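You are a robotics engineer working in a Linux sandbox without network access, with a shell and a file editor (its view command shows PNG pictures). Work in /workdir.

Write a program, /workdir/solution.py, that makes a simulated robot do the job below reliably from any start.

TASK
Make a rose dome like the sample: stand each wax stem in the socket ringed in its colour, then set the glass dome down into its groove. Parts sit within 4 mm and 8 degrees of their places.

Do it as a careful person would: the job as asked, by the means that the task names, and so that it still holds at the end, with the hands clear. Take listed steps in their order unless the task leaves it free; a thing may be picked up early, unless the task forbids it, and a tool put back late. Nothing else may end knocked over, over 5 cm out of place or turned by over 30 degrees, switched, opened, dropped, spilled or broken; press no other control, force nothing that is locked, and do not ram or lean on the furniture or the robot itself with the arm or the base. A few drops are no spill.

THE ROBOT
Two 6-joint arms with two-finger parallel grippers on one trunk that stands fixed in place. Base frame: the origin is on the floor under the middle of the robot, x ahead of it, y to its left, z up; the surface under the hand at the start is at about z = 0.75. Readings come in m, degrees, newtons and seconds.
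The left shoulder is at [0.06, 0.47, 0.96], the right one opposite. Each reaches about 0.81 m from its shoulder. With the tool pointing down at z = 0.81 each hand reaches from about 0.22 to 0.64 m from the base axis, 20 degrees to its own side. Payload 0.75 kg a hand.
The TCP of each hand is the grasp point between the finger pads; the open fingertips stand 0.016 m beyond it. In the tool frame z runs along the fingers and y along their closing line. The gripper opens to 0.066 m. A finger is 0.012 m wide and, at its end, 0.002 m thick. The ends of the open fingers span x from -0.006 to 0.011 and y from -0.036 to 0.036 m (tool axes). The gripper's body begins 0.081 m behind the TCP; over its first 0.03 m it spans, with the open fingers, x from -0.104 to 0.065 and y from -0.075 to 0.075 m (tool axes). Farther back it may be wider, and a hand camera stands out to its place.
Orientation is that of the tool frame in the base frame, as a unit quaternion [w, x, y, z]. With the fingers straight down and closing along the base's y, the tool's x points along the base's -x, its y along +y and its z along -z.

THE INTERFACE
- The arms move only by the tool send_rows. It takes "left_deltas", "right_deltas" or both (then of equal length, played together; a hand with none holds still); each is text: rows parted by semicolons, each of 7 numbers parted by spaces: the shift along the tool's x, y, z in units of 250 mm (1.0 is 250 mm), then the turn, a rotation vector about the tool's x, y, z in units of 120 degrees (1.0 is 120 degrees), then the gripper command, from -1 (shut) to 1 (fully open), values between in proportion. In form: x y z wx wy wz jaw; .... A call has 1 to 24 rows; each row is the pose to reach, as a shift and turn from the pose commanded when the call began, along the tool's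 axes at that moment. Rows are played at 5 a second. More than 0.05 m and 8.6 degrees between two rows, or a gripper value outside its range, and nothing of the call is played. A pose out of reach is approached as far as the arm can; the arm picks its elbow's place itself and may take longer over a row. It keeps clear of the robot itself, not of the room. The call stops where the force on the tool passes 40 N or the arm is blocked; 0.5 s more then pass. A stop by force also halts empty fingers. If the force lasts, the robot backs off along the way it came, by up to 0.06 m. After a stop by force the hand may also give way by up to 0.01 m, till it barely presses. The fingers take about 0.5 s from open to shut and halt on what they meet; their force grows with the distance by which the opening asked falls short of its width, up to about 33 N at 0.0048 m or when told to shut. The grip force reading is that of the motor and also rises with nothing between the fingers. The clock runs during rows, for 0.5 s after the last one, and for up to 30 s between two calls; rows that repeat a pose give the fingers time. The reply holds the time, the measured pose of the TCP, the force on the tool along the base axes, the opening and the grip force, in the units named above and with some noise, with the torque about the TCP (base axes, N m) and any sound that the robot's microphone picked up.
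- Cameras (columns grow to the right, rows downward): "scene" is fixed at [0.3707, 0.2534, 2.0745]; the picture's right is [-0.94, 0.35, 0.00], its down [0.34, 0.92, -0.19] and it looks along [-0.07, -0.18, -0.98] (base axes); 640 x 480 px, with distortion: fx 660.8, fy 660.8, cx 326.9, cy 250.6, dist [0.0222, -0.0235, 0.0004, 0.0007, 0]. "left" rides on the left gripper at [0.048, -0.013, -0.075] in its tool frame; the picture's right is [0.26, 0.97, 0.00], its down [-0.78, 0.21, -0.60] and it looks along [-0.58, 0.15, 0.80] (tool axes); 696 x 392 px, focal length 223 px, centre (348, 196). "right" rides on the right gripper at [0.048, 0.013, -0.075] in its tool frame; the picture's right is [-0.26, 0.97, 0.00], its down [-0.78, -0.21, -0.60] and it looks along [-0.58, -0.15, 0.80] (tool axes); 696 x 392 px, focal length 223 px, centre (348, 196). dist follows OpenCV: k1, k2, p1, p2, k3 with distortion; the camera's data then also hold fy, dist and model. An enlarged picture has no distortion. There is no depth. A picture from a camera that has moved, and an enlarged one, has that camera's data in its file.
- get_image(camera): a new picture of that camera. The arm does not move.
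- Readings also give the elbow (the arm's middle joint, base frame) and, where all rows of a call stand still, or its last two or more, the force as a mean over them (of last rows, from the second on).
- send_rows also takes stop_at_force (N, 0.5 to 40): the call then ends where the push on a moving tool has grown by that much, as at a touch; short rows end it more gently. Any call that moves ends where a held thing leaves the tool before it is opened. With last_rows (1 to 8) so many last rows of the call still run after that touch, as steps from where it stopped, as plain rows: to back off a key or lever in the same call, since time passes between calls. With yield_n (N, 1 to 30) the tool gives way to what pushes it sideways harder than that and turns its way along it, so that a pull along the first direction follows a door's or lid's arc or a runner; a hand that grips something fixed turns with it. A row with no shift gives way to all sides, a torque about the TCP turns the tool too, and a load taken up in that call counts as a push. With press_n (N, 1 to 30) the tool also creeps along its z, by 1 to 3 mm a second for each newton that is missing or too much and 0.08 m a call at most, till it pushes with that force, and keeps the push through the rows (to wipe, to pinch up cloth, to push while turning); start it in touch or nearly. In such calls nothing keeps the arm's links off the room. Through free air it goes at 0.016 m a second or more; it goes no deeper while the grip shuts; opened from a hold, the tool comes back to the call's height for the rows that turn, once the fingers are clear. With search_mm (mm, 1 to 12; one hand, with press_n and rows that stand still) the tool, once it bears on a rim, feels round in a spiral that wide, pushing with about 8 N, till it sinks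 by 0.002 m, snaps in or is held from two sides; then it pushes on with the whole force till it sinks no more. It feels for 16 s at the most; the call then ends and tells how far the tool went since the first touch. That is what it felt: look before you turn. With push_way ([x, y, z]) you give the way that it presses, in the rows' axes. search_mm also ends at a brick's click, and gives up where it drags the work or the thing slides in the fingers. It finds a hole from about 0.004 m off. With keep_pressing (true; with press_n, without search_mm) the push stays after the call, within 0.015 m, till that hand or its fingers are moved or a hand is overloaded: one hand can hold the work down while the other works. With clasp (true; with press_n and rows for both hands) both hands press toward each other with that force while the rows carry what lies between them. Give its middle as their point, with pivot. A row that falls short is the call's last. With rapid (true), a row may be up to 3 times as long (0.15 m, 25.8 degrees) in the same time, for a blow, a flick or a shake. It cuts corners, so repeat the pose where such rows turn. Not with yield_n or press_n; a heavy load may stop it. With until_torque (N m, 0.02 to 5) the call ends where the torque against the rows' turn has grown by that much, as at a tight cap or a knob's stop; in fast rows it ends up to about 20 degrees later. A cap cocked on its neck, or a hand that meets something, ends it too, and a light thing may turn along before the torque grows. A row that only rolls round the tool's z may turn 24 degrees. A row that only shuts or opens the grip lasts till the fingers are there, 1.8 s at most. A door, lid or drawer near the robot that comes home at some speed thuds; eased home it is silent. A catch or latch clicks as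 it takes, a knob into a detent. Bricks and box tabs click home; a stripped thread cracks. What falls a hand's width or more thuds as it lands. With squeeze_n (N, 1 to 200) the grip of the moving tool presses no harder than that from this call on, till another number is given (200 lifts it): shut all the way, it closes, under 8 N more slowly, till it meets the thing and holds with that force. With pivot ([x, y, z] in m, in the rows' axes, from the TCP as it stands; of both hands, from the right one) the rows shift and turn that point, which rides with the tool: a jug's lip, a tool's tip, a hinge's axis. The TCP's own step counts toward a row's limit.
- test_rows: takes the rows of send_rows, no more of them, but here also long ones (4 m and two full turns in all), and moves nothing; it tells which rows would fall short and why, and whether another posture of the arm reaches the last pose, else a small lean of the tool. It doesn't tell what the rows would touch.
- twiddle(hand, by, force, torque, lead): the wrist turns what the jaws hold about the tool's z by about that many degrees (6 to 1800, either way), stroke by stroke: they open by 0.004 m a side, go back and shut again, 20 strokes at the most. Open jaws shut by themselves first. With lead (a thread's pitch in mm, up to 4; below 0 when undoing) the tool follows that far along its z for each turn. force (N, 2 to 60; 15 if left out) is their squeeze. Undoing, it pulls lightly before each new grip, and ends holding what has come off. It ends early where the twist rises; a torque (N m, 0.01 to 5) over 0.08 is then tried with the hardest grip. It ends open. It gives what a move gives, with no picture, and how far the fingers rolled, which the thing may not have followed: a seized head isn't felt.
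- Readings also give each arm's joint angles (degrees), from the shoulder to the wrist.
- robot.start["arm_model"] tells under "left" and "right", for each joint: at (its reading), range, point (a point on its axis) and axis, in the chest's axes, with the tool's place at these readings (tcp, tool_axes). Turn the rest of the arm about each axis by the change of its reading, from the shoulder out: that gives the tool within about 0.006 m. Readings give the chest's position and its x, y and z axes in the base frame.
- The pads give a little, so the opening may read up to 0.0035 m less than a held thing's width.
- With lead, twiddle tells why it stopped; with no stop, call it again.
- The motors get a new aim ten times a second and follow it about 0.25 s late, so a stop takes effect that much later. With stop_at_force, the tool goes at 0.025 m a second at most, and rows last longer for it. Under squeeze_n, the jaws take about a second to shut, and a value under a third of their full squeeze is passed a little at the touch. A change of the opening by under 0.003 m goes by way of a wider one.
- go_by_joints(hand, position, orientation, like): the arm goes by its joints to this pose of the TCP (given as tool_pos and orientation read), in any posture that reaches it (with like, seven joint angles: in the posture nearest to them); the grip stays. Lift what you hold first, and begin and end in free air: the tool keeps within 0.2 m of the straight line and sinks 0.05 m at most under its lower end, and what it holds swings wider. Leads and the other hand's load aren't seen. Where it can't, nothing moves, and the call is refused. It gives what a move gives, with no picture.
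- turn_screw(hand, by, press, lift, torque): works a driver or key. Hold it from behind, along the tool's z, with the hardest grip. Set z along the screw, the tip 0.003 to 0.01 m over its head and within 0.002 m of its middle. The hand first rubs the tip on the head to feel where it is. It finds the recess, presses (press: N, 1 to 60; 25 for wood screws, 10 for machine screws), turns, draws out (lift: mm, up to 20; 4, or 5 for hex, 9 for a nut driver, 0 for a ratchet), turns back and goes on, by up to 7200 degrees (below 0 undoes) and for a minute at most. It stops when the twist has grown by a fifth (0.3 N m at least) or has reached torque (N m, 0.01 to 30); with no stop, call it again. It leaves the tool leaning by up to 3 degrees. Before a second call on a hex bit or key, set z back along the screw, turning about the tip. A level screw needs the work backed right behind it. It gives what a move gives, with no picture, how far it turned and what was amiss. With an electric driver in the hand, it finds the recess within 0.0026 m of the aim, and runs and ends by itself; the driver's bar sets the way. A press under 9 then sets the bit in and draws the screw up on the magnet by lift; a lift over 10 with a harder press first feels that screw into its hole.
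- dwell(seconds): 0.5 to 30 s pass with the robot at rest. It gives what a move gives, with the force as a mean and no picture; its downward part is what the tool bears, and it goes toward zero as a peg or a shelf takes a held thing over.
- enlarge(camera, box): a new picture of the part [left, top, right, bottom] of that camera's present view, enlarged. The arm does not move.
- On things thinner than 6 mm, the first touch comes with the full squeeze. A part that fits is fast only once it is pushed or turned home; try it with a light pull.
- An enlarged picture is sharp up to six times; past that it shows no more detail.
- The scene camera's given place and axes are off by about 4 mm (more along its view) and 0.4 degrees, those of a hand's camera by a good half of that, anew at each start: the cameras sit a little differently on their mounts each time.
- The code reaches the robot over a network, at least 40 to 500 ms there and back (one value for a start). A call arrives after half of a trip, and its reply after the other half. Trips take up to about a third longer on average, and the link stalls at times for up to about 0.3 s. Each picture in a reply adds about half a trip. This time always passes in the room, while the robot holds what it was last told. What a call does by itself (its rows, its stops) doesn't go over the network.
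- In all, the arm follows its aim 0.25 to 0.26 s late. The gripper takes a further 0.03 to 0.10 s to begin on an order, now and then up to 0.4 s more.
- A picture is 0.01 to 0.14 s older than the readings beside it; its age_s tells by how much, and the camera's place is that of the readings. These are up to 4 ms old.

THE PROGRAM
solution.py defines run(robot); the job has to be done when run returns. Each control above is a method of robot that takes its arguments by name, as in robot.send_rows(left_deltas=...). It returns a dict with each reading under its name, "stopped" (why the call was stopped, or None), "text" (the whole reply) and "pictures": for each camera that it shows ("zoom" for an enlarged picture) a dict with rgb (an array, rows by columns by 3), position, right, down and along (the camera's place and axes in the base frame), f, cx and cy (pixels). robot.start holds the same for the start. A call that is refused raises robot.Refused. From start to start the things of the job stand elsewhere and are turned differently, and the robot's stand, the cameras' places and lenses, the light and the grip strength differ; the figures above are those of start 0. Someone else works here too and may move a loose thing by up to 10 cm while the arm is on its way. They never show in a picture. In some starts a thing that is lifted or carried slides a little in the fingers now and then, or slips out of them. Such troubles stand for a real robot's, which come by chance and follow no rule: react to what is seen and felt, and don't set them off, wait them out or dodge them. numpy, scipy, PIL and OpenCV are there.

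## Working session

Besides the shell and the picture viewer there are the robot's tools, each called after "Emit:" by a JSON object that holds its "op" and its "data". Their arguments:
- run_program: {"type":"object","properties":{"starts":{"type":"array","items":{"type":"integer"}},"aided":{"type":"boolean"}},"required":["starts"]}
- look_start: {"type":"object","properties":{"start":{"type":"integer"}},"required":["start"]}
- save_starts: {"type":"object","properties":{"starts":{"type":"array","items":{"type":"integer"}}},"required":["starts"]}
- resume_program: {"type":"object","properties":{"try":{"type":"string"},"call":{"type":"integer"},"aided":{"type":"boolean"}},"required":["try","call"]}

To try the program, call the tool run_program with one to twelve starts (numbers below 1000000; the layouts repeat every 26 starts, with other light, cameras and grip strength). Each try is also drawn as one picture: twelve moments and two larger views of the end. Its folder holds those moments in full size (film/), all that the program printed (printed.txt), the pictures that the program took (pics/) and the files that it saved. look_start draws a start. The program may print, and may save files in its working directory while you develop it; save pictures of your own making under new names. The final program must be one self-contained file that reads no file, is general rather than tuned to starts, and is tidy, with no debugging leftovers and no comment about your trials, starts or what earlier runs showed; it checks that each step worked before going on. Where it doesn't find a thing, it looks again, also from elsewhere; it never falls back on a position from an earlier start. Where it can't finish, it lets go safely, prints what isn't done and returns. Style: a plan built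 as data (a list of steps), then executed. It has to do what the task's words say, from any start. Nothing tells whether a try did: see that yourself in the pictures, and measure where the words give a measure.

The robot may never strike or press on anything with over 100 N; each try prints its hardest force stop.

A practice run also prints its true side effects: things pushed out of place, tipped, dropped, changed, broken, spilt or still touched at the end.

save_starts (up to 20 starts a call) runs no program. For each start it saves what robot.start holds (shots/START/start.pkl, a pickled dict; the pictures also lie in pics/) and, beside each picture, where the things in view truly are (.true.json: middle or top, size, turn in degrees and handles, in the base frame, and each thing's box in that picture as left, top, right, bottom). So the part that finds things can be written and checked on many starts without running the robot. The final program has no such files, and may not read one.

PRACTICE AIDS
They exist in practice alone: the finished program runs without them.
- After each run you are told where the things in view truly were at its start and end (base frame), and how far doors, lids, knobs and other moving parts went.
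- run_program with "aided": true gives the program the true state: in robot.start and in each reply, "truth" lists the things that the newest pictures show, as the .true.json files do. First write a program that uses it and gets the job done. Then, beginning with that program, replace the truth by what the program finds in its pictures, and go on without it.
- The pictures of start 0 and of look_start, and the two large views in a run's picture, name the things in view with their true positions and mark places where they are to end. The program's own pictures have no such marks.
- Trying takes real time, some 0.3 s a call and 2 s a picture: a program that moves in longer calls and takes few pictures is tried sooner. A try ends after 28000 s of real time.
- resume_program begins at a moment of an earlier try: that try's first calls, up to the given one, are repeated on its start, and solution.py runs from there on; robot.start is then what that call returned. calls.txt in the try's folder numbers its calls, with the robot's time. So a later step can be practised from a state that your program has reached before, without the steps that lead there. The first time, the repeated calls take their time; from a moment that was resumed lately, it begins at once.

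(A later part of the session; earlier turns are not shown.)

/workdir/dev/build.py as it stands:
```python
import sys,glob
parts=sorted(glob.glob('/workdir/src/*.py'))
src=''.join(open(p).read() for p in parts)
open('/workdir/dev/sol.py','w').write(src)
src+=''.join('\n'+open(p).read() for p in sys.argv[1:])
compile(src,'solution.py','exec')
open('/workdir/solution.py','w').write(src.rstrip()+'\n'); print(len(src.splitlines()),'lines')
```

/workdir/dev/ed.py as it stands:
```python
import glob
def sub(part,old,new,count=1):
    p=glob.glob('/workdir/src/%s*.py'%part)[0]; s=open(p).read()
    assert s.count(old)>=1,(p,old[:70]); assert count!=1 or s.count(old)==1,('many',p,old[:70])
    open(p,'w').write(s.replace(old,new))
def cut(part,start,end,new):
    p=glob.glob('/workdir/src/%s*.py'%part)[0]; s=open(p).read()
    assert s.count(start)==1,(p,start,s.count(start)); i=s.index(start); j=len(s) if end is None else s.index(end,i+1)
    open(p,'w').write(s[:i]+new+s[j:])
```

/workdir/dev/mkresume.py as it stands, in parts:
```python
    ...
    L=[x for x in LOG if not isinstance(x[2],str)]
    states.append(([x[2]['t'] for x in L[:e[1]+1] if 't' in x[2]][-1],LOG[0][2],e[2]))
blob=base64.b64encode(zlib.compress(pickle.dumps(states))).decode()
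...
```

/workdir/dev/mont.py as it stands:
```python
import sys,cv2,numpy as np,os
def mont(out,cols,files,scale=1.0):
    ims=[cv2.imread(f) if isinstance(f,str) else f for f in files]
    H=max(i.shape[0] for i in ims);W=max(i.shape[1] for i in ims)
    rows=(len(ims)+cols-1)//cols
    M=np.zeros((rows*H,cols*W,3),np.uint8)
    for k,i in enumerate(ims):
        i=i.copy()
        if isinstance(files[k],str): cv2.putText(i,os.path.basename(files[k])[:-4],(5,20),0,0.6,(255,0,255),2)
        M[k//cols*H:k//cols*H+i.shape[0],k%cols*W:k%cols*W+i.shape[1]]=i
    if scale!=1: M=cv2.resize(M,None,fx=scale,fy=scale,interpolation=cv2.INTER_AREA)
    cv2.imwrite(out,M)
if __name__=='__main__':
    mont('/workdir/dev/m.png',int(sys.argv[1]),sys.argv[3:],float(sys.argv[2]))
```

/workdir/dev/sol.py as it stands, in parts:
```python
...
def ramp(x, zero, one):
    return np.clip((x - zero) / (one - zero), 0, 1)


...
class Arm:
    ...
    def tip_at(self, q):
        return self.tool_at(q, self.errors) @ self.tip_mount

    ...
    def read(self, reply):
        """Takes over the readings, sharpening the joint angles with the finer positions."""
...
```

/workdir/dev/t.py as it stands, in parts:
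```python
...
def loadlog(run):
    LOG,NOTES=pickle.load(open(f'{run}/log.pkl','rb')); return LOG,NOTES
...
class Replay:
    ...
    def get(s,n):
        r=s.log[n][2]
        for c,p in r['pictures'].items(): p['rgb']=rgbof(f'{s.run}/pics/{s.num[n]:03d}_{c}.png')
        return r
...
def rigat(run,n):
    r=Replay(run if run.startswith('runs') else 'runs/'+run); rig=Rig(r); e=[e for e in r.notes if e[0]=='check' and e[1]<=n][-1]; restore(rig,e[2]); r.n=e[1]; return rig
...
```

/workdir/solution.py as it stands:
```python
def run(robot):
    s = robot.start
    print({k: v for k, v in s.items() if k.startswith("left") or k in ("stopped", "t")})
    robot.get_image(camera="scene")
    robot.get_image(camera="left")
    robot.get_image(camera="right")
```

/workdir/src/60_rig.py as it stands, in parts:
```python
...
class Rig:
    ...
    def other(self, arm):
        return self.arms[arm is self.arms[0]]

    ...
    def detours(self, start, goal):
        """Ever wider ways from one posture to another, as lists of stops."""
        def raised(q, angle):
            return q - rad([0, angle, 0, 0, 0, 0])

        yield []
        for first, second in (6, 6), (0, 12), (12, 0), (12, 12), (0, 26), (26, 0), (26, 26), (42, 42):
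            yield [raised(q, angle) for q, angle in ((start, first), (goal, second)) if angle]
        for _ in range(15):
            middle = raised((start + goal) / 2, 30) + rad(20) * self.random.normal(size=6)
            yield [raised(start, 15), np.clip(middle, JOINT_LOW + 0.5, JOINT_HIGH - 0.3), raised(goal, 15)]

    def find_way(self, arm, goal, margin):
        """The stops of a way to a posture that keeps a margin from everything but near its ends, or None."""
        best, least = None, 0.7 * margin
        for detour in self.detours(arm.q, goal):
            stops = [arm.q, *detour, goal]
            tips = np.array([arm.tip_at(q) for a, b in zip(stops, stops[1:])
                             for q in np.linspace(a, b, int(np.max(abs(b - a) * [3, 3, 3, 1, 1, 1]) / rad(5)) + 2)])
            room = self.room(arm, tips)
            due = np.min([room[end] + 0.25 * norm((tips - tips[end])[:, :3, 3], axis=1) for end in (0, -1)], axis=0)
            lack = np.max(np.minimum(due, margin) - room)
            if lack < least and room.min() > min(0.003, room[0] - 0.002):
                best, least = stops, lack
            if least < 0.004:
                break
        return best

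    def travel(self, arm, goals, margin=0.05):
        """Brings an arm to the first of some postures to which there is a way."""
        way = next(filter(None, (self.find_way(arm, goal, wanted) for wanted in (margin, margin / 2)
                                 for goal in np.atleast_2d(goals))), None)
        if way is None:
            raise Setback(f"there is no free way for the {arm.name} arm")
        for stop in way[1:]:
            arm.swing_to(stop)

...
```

```bash
cd /workdir; python3 dev/build.py; ls runs/028_start108/pics runs/029_start101/pics | head -30; python3 dev/mont.py 2 0.7 runs/028_start108/pics/*1_scene.png runs/028_start108/pics/*2_left.png runs/029_start101/pics/*1_scene.png runs/029_start101/pics/*2_left.png; grep -h STOPPED runs/0{1,2}*/trace.txt | cut -c1-100 | sed 's/^\[[0-9 ]*\]//' | sort | uniq -c
```

```text
2312 lines
runs/028_start108/pics:
403_scene.json
403_scene.png
404_left.json
404_left.png
405_right.json
405_right.png

runs/029_start101/pics:
463_scene.json
463_scene.png
464_left.json
464_left.png
465_right.json
465_right.png
      1  STOPPED stopped (right hand): the force on the tool passed its limit at 40 N (the readings
      1  STOPPED stopped in row 1 (left hand): the force on the tool passed its limit at 40 N (the 
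      1  STOPPED stopped in row 11 (right hand): the held thing left the tool; the commanded pose 
      1  STOPPED stopped in row 15 (right hand): the held thing left the tool; the commanded pose 
      1  STOPPED stopped in row 18 (right hand): the held thing left the tool; the commanded pose i
      1  STOPPED stopped in row 3 (left hand): the held thing left the tool; the commanded pose is 
      2  STOPPED stopped in row 4 (left hand): the force on the tool passed its limit at 40 N (the 
      1  STOPPED stopped in row 8 (right hand): the held thing left the tool; the commanded pose is[ WARN:0@0.015] global loadsave.cpp:275 findDecoder imread_('runs/028_start108/pics/*1_scene.png'): can't open/read file: check file path/integrity
[ WARN:0@0.015] global loadsave.cpp:275 findDecoder imread_('runs/028_start108/pics/*2_left.png'): can't open/read file: check file path/integrity
[ WARN:0@0.015] global loadsave.cpp:275 findDecoder imread_('runs/029_start101/pics/*1_scene.png'): can't open/read file: check file path/integrity
[ WARN:0@0.015] global loadsave.cpp:275 findDecoder imread_('runs/029_start101/pics/*2_left.png'): can't open/read file: check file path/integrity
Traceback (most recent call last):
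  File "/workdir/dev/mont.py", line 14, in <module>
    mont('/workdir/dev/m.png',int(sys.argv[1]),sys.argv[3:],float(sys.argv[2]))
    ~~~~^^^^^^^^^^^^^^^^^^^^^^^^^^^^^^^^^^^^^^^^^^^^^^^^^^^^^^^^^^^^^^^^^^^^^^^
  File "/workdir/dev/mont.py", line 4, in mont
    H=max(i.shape[0] for i in ims);W=max(i.shape[1] for i in ims)
  File "/workdir/dev/mont.py", line 4, in <genexpr>
    H=max(i.shape[0] for i in ims);W=max(i.shape[1] for i in ims)
          ^^^^^^^
AttributeError: 'NoneType' object has no attribute 'shape'
```

View /workdir/dev/m.png

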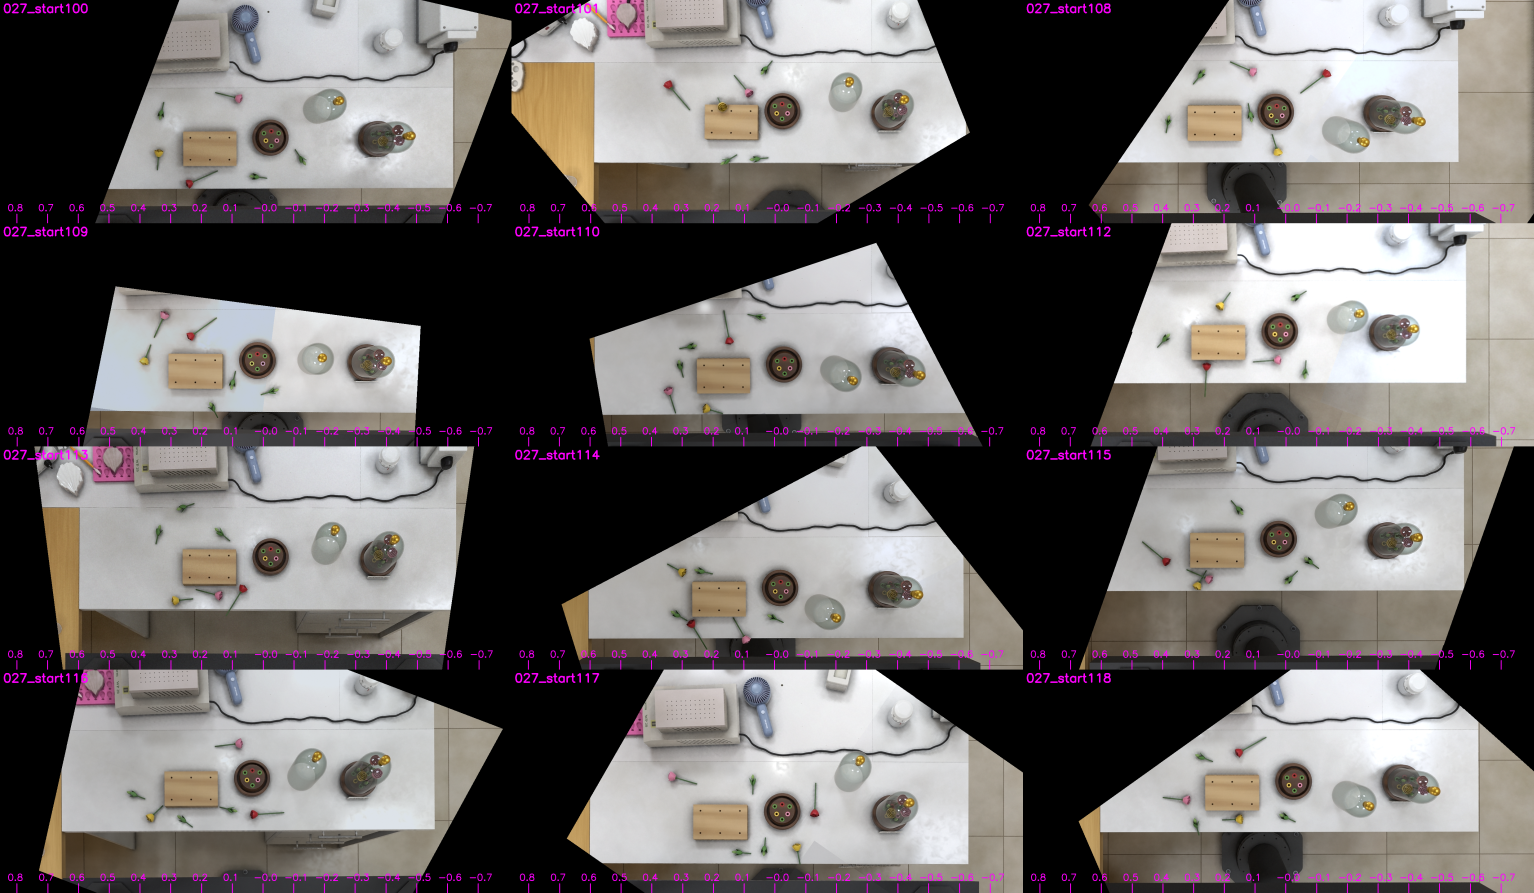

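```bash
cd /workdir; python3 dev/mont.py 4 0.55 runs/028_start108/pics/*_scene.png runs/028_start108/pics/*_left.png runs/029_start101/pics/*_scene.png runs/029_start101/pics/*_left.png
cat > dev/m2.py <<'E'
# where stems are carried
exec(open('/workdir/dev/t.py').read())
np.set_printoptions(precision=0)
H=[]
for run in sorted(glob.glob('runs/027_*')):
    LOG,NOTES=loadlog(run); L=[e for e in LOG if not isinstance(e[2],str)]
    edge=[e for e in NOTES if e[0]=='check'][0][2]['bench']['edge']; out=''
    for h in 'left','right':
        seq=[]
        for n,e in enumerate(L):
            r=e[2]
            if h+'_opening' not in r: continue
            if .001<r[h+'_opening']<.005: seq.append(r[h+'_tool_pos'])
            elif seq:
                s=np.array(seq); seq=[]; out+=' [h%3.0f x%3.0f..%3.0f]'%(1000*(s[:,2].max()-.766),1000*(s[:,0].min()-edge),1000*(s[:,0].max()-edge)); H.append(s[:,2].max()-.766)
    print(run[-3:],out)
print(1000*np.percentile(H,[10,25,50,75,90,100]))
E
python3 dev/m2.py
```

```text
100  [h132 x 24..161] [h124 x105..259] [h242 x 23..165] [h483 x 72..293] [h343 x 81..247] [h200 x 76..177] [h253 x 70..118]
101  [h186 x 18..173] [h184 x 20..172] [h399 x119..227] [h222 x101..273] [h130 x 85..246] [h102 x205..274] [h220 x137..313]
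108  [h200 x122..197] [h133 x112..190] [h353 x101..311] [h -0 x276..276] [h318 x 81..281] [h177 x 78..281] [h336 x 65..149] [h544 x 78..266]
109  [h253 x 98..205] [h177 x 65..165] [h398 x123..281] [h299 x103..261] [h303 x104..258] [h213 x 91..260] [h118 x 47..130] [h147 x129..194]
110  [h126 x107..274] [h115 x141..202] [h248 x115..270] [h263 x116..307] [h218 x 44..168] [h603 x-145..321] [h197 x  9..162]
112  [h135 x117..264] [h130 x117..265] [h188 x 24..178] [h351 x 63..155] [h147 x125..278] [h349 x 49..166] [h165 x215..278] [h201 x 69..224]
113  [h131 x111..246] [h234 x109..340] [h260 x 36..171] [h167 x 52..146] [h334 x 86..235] [h148 x 22..147]
114  [h135 x 59..166] [h123 x 69..210] [h176 x 18..170] [h 84 x 33..138] [h486 x 73..202] [h132 x 84..226] [h145 x119..241]
115  [h138 x125..278] [h182 x111..183] [h214 x 45..160] [h160 x 44..156] [h159 x 38..162] [h346 x 67..122]
116  [h131 x 71..160] [h133 x107..166] [h256 x 44..176] [h101 x251..278] [h221 x 96..253] [h115 x 20..120] [h141 x 57..140]
117  [h128 x 39..209] [h101 x203..247] [h134 x 89..256] [h134 x160..293] [h329 x 23..272] [h145 x130..271] [h158 x 73..112] [h297 x109..167] [h633 x188..242]
118  [h143 x 46..165] [h142 x114..253] [h263 x131..291] [h170 x 97..180] [h141 x 19..148] [h146 x 17..144]
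[124. 135. 177. 259. 350. 633.]
```

View /workdir/dev/m.png

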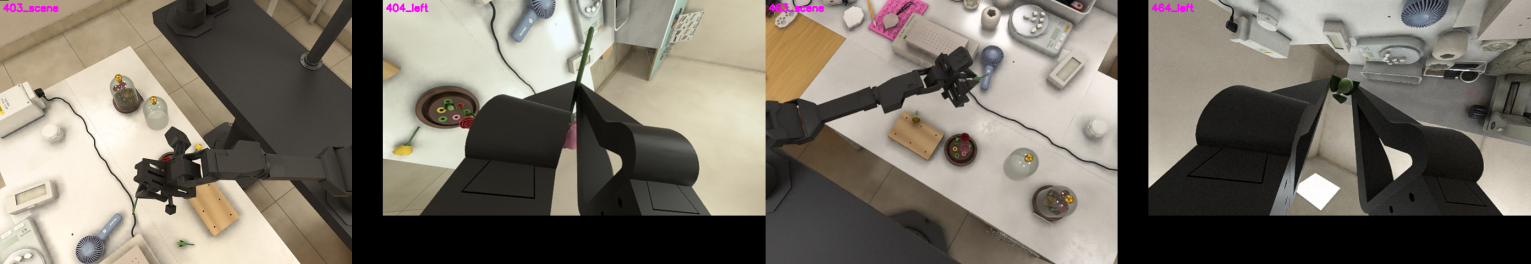

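```bash
cd /workdir; cat > dev/m3.py <<'E'
# carried ways: collect (rig state, goal) once, then evaluate find_way
exec(open('/workdir/dev/t.py').read())
np.set_printoptions(precision=0)
rows=[]
for run in sys.argv[1:]:
    r=Replay('runs/'+run); C=[e for e in r.notes if e[0]=='check']; out=''
    for a,b in zip(C,C[1:]):
        if a[3]=='pick' and b[3]=='sight':
            rig=rigat(run,b[1]); k=[i for i,x in enumerate(rig.arms) if x.held][0]; arm=rig.arms[k]
            if isinstance(arm.held,Dome): continue
            goal=arm.q.copy(); rig.other(arm).q=PARKED.copy()
            n=a[1]+1
            while not r.log[n][2].get(arm.name+'_opening',1)<.005: n+=1
            while r.log[n+1][0]=='send_rows': n+=1
            arm.read(r.log[n][2])
            stops=rig.find_way(arm,goal,.05) or rig.find_way(arm,goal,.025)
            if stops is None: out+=' [none]'; continue
            tips=np.array([arm.tip_at(q) for a_,b_ in zip(stops,stops[1:]) for q in np.linspace(a_,b_,40)])
            room=rig.room(arm,tips); due=np.min([room[end]+.25*norm((tips-tips[end])[:,:3,3],axis=1) for end in(0,-1)],axis=0)
            row=1000*(tips[:,2,3].max()-TABLE),1000*np.max(np.minimum(due,.05)-room),1000*room.min(),1000*(tips[:,0,3].min()-rig.bench.edge); rows.append(row)
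            out+=' [h%3.0f l%2.0f r%2.0f x%3.0f]'%row
    print(run[-3:],out,flush=True)
print(np.percentile(rows,[5,25,50,75,95],axis=0).T)
E
export OMP_NUM_THREADS=1; python3 dev/m3.py 027_start{100,101,108,109,110,112,113,114,115,116,117,118} > /tmp/o1 &
sleep 5; python3 - <<'E'
exec(open('dev/ed.py').read())
sub('60','''        for first, second in (6, 6), (0, 12), (12, 0), (12, 12), (0, 26), (26, 0), (26, 26), (42, 42):
            yield [raised(q, angle) for q, angle in ((start, first), (goal, second)) if angle]
''','''        for angle in 4, 8, 12, 17, 23, 30, 42:
            first, second = raised(start, angle), raised(goal, angle)
            yield from ([second], [first], [first, second])
''')
cut('60','    def find_way','    def travel','''    def find_way(self, arm, goal, margin):
        """The stops of a way to a posture that keeps a margin from everything but near its ends, or None.
        A load is carried low, and over the table."""
        best, least = None, np.inf
        for detour in self.detours(arm.q, goal):
            stops = [arm.q, *detour, goal]
            tips = np.array([arm.tip_at(q) for a, b in zip(stops, stops[1:])
                             for q in np.linspace(a, b, int(np.max(abs(b - a) * [3, 3, 3, 1, 1, 1]) / rad(5)) + 2)])
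            room = self.room(arm, tips)
            due = np.min([room[end] + 0.25 * norm((tips - tips[end])[:, :3, 3], axis=1) for end in (0, -1)], axis=0)
            lack = np.max(np.minimum(due, margin) - room)
            overhang = ramp(tips[:, 0, 3].min() - self.bench.edge, 0.01, -0.03)
            cost = lack + bool(arm.held) * (0.08 * tips[:, 2, 3].max() + 0.02 * overhang)
            if cost < least and lack < 0.7 * margin and room.min() > min(0.003, room[0] - 0.002):
                best, least = stops, cost
            if best and lack < 0.004:
                break
        return best

''')
E
python3 dev/m3.py 027_start{100,101,108,109,110,112,113,114,115,116,117,118} > /tmp/o2; wait; cat /tmp/o1 /tmp/o2
```

```text
100  [h138 l 0 r28 x 34] [h135 l 0 r26 x129] [h247 l 0 r 9 x 23] [h497 l 9 r25 x 92] [h347 l 0 r31 x104] [h188 l 7 r18 x 93] [h205 l 0 r38 x 77]
101  [h202 l 0 r37 x 13] [h213 l 0 r37 x 16] [h408 l 9 r 8 x130] [h219 l 0 r35 x109] [h141 l 0 r37 x 92] [h230 l 3 r32 x137]
108  [h205 l 0 r30 x110] [h139 l 0 r26 x130] [h555 l14 r18 x101] [h352 l 0 r20 x115] [h327 l 0 r16 x 93] [h192 l 4 r30 x 95] [h343 l 0 r24 x 76]
109  [h260 l 0 r29 x117] [h189 l 0 r23 x 77] [h327 l 5 r34 x -8] [h317 l 0 r12 x117] [h321 l 0 r24 x119] [h209 l 2 r32 x109] [h129 l 0 r11 x 54] [h146 l 1 r37 x139]
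110  [h154 l 0 r29 x140] [h136 l 1 r28 x130] [h246 l 0 r29 x141] [h273 l 2 r38 x141] [h225 l 0 r39 x 32] [h462 l 5 r14 x100] [h204 l 0 r37 x  4]
112  [h356 l 5 r38 x 59] [h146 l 0 r38 x126] [h139 l 2 r33 x134] [h197 l 0 r20 x 21] [h359 l 6 r16 x 72] [h204 l 4 r25 x 88] [h149 l 0 r38 x132]
113  [h142 l 3 r35 x129] [h246 l32 r 7 x127] [h252 l 0 r24 x 26] [h173 l 0 r17 x 56] [h347 l 0 r13 x103] [h154 l 0 r37 x 31]
114  [h139 l12 r28 x 58] [h133 l 0 r15 x 64] [h180 l 3 r 6 x 11] [h220 l 5 r39 x116] [h136 l 0 r11 x101] [h148 l 0 r36 x131]
115  [h148 l 0 r38 x 54] [h153 l 0 r36 x130] [h193 l 0 r39 x126] [h228 l 0 r18 x 55] [h368 l 0 r28 x 81] [h156 l 0 r19 x 50]
116  [h141 l 2 r15 x 73] [h138 l 0 r38 x106] [h251 l 2 r37 x 51] [h224 l 0 r39 x112] [h121 l 3 r37 x 17] [h151 l 1 r16 x 67]
117  [h131 l 4 r34 x 34] [h310 l 8 r29 x106] [h143 l 0 r24 x104] [h142 l 2 r 4 x182] [h335 l 0 r14 x 12] [h147 l 1 r33 x140] [h384 l 3 r13 x194]
118  [h146 l 2 r36 x 40] [h144 l 1 r34 x130] [h258 l 0 r30 x141] [h169 l 3 r37 x108] [h143 l 0 r37 x  5] [h156 l 0 r28 x  6]
[[135. 146. 197. 259. 387.]
 [  0.   0.   0.   3.   9.]
 [  9.  18.  29.  37.  38.]
 [ 10.  54. 100. 127. 141.]]
100  [h111 l 1 r28 x 34] [h116 l 0 r26 x129] [h208 l 0 r 9 x 32] [h239 l 9 r25 x116] [h260 l 3 r31 x105] [h105 l 7 r18 x 93] [h205 l 0 r38 x 77]
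101  [h160 l 0 r37 x 13] [h169 l 0 r37 x 16] [h215 l12 r 9 x140] [h219 l 0 r35 x109] [h120 l 4 r37 x 92] [h105 l 8 r32 x137]
108  [h205 l 0 r30 x110] [h 89 l 2 r26 x130] [h282 l15 r18 x138] [h258 l 0 r20 x117] [h241 l 0 r16 x 93] [h153 l 4 r30 x 95] [h256 l 0 r24 x 76]
109  [h146 l 6 r29 x117] [h189 l 0 r23 x 77] [h235 l 7 r34 x142] [h236 l 0 r12 x117] [h294 l 0 r24 x119] [h209 l 2 r32 x109] [h147 l 0 r11 x 56] [h129 l 1 r37 x139]
110  [h127 l 2 r29 x140] [h155 l 0 r28 x130] [h207 l 3 r29 x141] [h273 l 2 r38 x141] [h225 l 0 r39 x 32] [h241 l 5 r14 x100] [h204 l 0 r37 x  4]
112  [h 85 l12 r38 x 59] [h125 l 1 r38 x126] [h120 l 2 r33 x134] [h217 l 0 r20 x 21] [h249 l 6 r16 x 40] [h162 l 3 r25 x 88] [h129 l 0 r38 x132]
113  [h163 l 0 r35 x129] [h196 l32 r 7 x127] [h209 l 0 r24 x 26] [h152 l 0 r17 x 56] [h254 l 0 r13 x103] [h133 l 2 r37 x 31]
114  [h115 l14 r27 x 58] [h115 l 2 r15 x 64] [h202 l 3 r 6 x 11] [h220 l 5 r39 x116] [h104 l 4 r11 x101] [h167 l 0 r36 x131]
115  [h 87 l 0 r38 x 54] [h126 l 3 r36 x130] [h171 l 2 r39 x126] [h185 l 0 r18 x 55] [h272 l 0 r28 x 85] [h 94 l 0 r19 x 50]
116  [h191 l 2 r15 x 73] [h158 l 0 r38 x106] [h168 l 6 r37 x 51] [h224 l 0 r39 x112] [h156 l 0 r37 x 17] [h 93 l 2 r16 x 67]
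117  [h100 l 6 r34 x 34] [h123 l11 r29 x106] [h 99 l 3 r24 x104] [h193 l 0 r 4 x182] [h248 l 1 r14 x 12] [h128 l 1 r33 x140] [h135 l10 r13 x209]
118  [h122 l 2 r36 x 40] [h123 l 1 r34 x130] [h258 l 0 r30 x141] [h148 l 2 r37 x108] [h164 l 0 r37 x  5] [h101 l 1 r28 x  5]
[[ 94. 124. 164. 218. 262.]
 [  0.   0.   1.   4.  12.]
 [  9.  18.  29.  37.  38.]
 [ 12.  54. 103. 129. 141.]]
```

```bash
cd /workdir; grep -h "PLANT" runs/027_start109/trace.txt runs/027_start110/trace.txt | tr '\n' ';'; tail -n1 runs/026_start109/calls.txt runs/026_start110/calls.txt
sed -i 's/    run,n=arg.split(.:.)/    run,n,*T=arg.split(":")/; s/states.append((\[x/states.append((float(T[0]) if T else [x/' dev/mkresume.py
a=$(grep "PLANT yellow" runs/027_start109/trace.txt | head -1 | sed 's/\[\([0-9]*\).*/\1/'); b=$(grep "PLANT yellow" runs/027_start110/trace.txt | head -1 | sed 's/\[\([0-9]*\).*/\1/')
python3 dev/mkresume.py clear_hands,check_stems,cover,clear_hands 027_start109:$a:1014 027_start110:$b:1152; python3 dev/build.py dev/x_resume.py dev/hook.py
```

```text
[107 155] PLANT left sprig;[169 265] PLANT right sprig;[271 445] PLANT red rose;[348 576] PLANT pink rose;[425 712] PLANT pink rose;[515 876] PLANT pink rose;[584 983] PLANT front sprig;[661 1106] PLANT yellow rose;[109 154] PLANT right sprig;[176 266] PLANT left sprig;[247 378] PLANT red rose;[323 510] PLANT red rose;[393 625] PLANT pink rose;[459 728] PLANT front sprig;[535 842] PLANT yellow rose;==> runs/026_start109/calls.txt <==
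631 1013.6 s go_by_joints

==> runs/026_start110/calls.txt <==
733 1151.9 s go_by_joints
027_start109 661 plant
027_start110 535 plant
2422 lines
```

Emit:
{"op": "resume_program", "data": {"try": "026_start109", "call": 631, "aided": true}}

```text
start 109: the program ran to its end; ended at 1797 s after 491 calls; force stops 0; side effects: rd yellow on the floor; picture: runs/030_start109/film.png
truly, at the start (base frame, m): yellow wax rose stem middle [0.412, 0.384, 0.759], turned -104.0 degrees; pink wax rose stem middle [0.508, 0.342, 0.759], turned 65.0 degrees; red wax rose stem middle [0.498, 0.206, 0.759], turned -143.0 degrees; green leaf sprig middle [0.331, 0.109, 0.756], turned 83.0 degrees; green leaf sprig middle [0.236, 0.169, 0.753], turned -20.0 degrees; green leaf sprig middle [0.295, -0.01, 0.756], turned -72.0 degrees; glass dome middle [0.398, -0.145, 0.833], turned 23.0 degrees; walnut plinth middle [0.395, 0.03, 0.764], turned -90.0 degrees; finished sample middle [0.389, -0.315, 0.838], turned -90.0 degrees; drying block middle [0.36, 0.225, 0.762], turned -90.0 degrees; warming plate cord middle [0.599, -0.19, 0.757]; warming plate middle [0.688, 0.313, 0.804], turned -88.0 degrees
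truly, at the end (base frame, m): yellow wax rose stem middle [-0.026, 0.788, 0.009], turned 4.0 degrees; pink wax rose stem middle [0.386, 0.013, 0.806], turned -30.0 degrees; red wax rose stem middle [0.417, 0.031, 0.817], turned 90.0 degrees; green leaf sprig middle [0.406, 0.054, 0.791], turned -180.0 degrees; green leaf sprig middle [0.408, 0.005, 0.791], turned -77.0 degrees; green leaf sprig middle [0.369, 0.029, 0.791], turned -31.0 degrees; glass dome middle [0.459, -0.14, 0.833], turned 23.0 degrees; warming plate cord middle [0.599, -0.19, 0.757]; dial middle [0.7, -0.34, 0.798], turned to 0.0 degrees (shut 0.0, open 355.0); finished sample middle [0.389, -0.315, 0.838], turned -90.0 degrees; kitchen timer middle [0.7, -0.34, 0.767], turned -90.0 degrees; warming plate plug middle [0.674, -0.508, 0.807], turned -90.0 degrees; cream wick case middle [0.865, -0.157, 0.765], turned -103.0 degrees; walnut plinth middle [0.395, 0.03, 0.764], turned -90.0 degrees; blue hand fan middle [0.725, 0.097, 0.768], turned -74.0 degrees
truly, parts that move: fan rotor turns from 0 (shut) to 360 (open) degrees: 0 at the start, 0 to 0 on the way, 0 at the end; dial turns from 0 (shut) to 355 (open) degrees: 0 at the start, 0 to 0 on the way, 0 at the end; wick case lid turns from 0 (shut) to 125 (open) degrees: -0 at the start, -0 to -0 on the way, -0 at the end; sprung tweezer leaf turns from 0 (shut) to 6 (open) degrees: -0 at the start, -0 to -0 on the way, -0 at the end; hot plate knob turns from 0 (shut) to 240 (open) degrees: 0 at the start, 0 to 0 on the way, 0 at the end; fan button slides from 0 (shut) to 2 (open) mm: -0 at the start, -0 to -0 on the way, -0 at the end
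Setback while trying to check_stems: the yellow stem is not where it was seen.
Setback while trying to check_stems: the yellow stem is not where it was seen.
Setback while trying to check_stems: the yellow stem is not where it was seen.
Setback while trying to check_stems: the yellow stem is not where it was seen.
Setback while trying to check_stems: the yellow stem is not where it was seen.
Setback while trying to check_stems: the yellow stem is not where it was seen.
['check_stems', 'cover', 'clear_hands']
real 987 s, cpu 267 s
```

Emit:
{"op": "resume_program", "data": {"try": "026_start110", "call": 733, "aided": true}}

```text
start 110: the program ran to its end; ended at 1481 s after 229 calls; force stops 0; side effects: none; picture: runs/031_start110/film.png
truly, at the start (base frame, m): yellow wax rose stem middle [0.245, 0.211, 0.759], turned 159.0 degrees; pink wax rose stem middle [0.279, 0.345, 0.759], turned 102.0 degrees; red wax rose stem middle [0.516, 0.163, 0.759], turned -80.0 degrees; green leaf sprig middle [0.454, 0.29, 0.756], turned 5.0 degrees; green leaf sprig middle [0.382, 0.313, 0.756], turned -72.0 degrees; green leaf sprig middle [0.551, 0.066, 0.756], turned -103.0 degrees; glass dome middle [0.374, -0.187, 0.833], turned -94.0 degrees; walnut plinth middle [0.395, -0.02, 0.764], turned -90.0 degrees; drying block middle [0.36, 0.175, 0.762], turned -90.0 degrees; finished sample middle [0.389, -0.365, 0.838], turned -90.0 degrees; warming plate cord middle [0.599, -0.24, 0.757]; warming plate middle [0.688, 0.263, 0.804], turned -88.0 degrees; blue hand fan middle [0.725, 0.047, 0.768], turned -74.0 degrees
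truly, at the end (base frame, m): yellow wax rose stem middle [0.386, -0.004, 0.795], turned 15.0 degrees; pink wax rose stem middle [0.384, -0.037, 0.806], turned 48.0 degrees; red wax rose stem middle [0.414, -0.021, 0.817], turned 66.0 degrees; green leaf sprig middle [0.41, 0.002, 0.791], turned -54.0 degrees; green leaf sprig middle [0.408, -0.045, 0.791], turned -110.0 degrees; green leaf sprig middle [0.368, -0.022, 0.791], turned -104.0 degrees; glass dome middle [0.396, -0.02, 0.843], turned -94.0 degrees; finished sample middle [0.389, -0.365, 0.838], turned -90.0 degrees
truly, parts that move: fan rotor turns from 0 (shut) to 360 (open) degrees: 0 at the start, 0 to 0 on the way, 0 at the end; dial turns from 0 (shut) to 355 (open) degrees: 0 at the start, 0 to 0 on the way, 0 at the end; wick case lid turns from 0 (shut) to 125 (open) degrees: -0 at the start, -0 to -0 on the way, -0 at the end; sprung tweezer leaf turns from 0 (shut) to 6 (open) degrees: -0 at the start, -0 to -0 on the way, -0 at the end; ring clamp screw turns from 0 (shut) to 360 (open) degrees: 0 at the start, 0 to 0 on the way, 0 at the end; fan button slides from 0 (shut) to 2 (open) mm: -0 at the start, -0 to -0 on the way, -0 at the end
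[]
real 348 s, cpu 65 s
```

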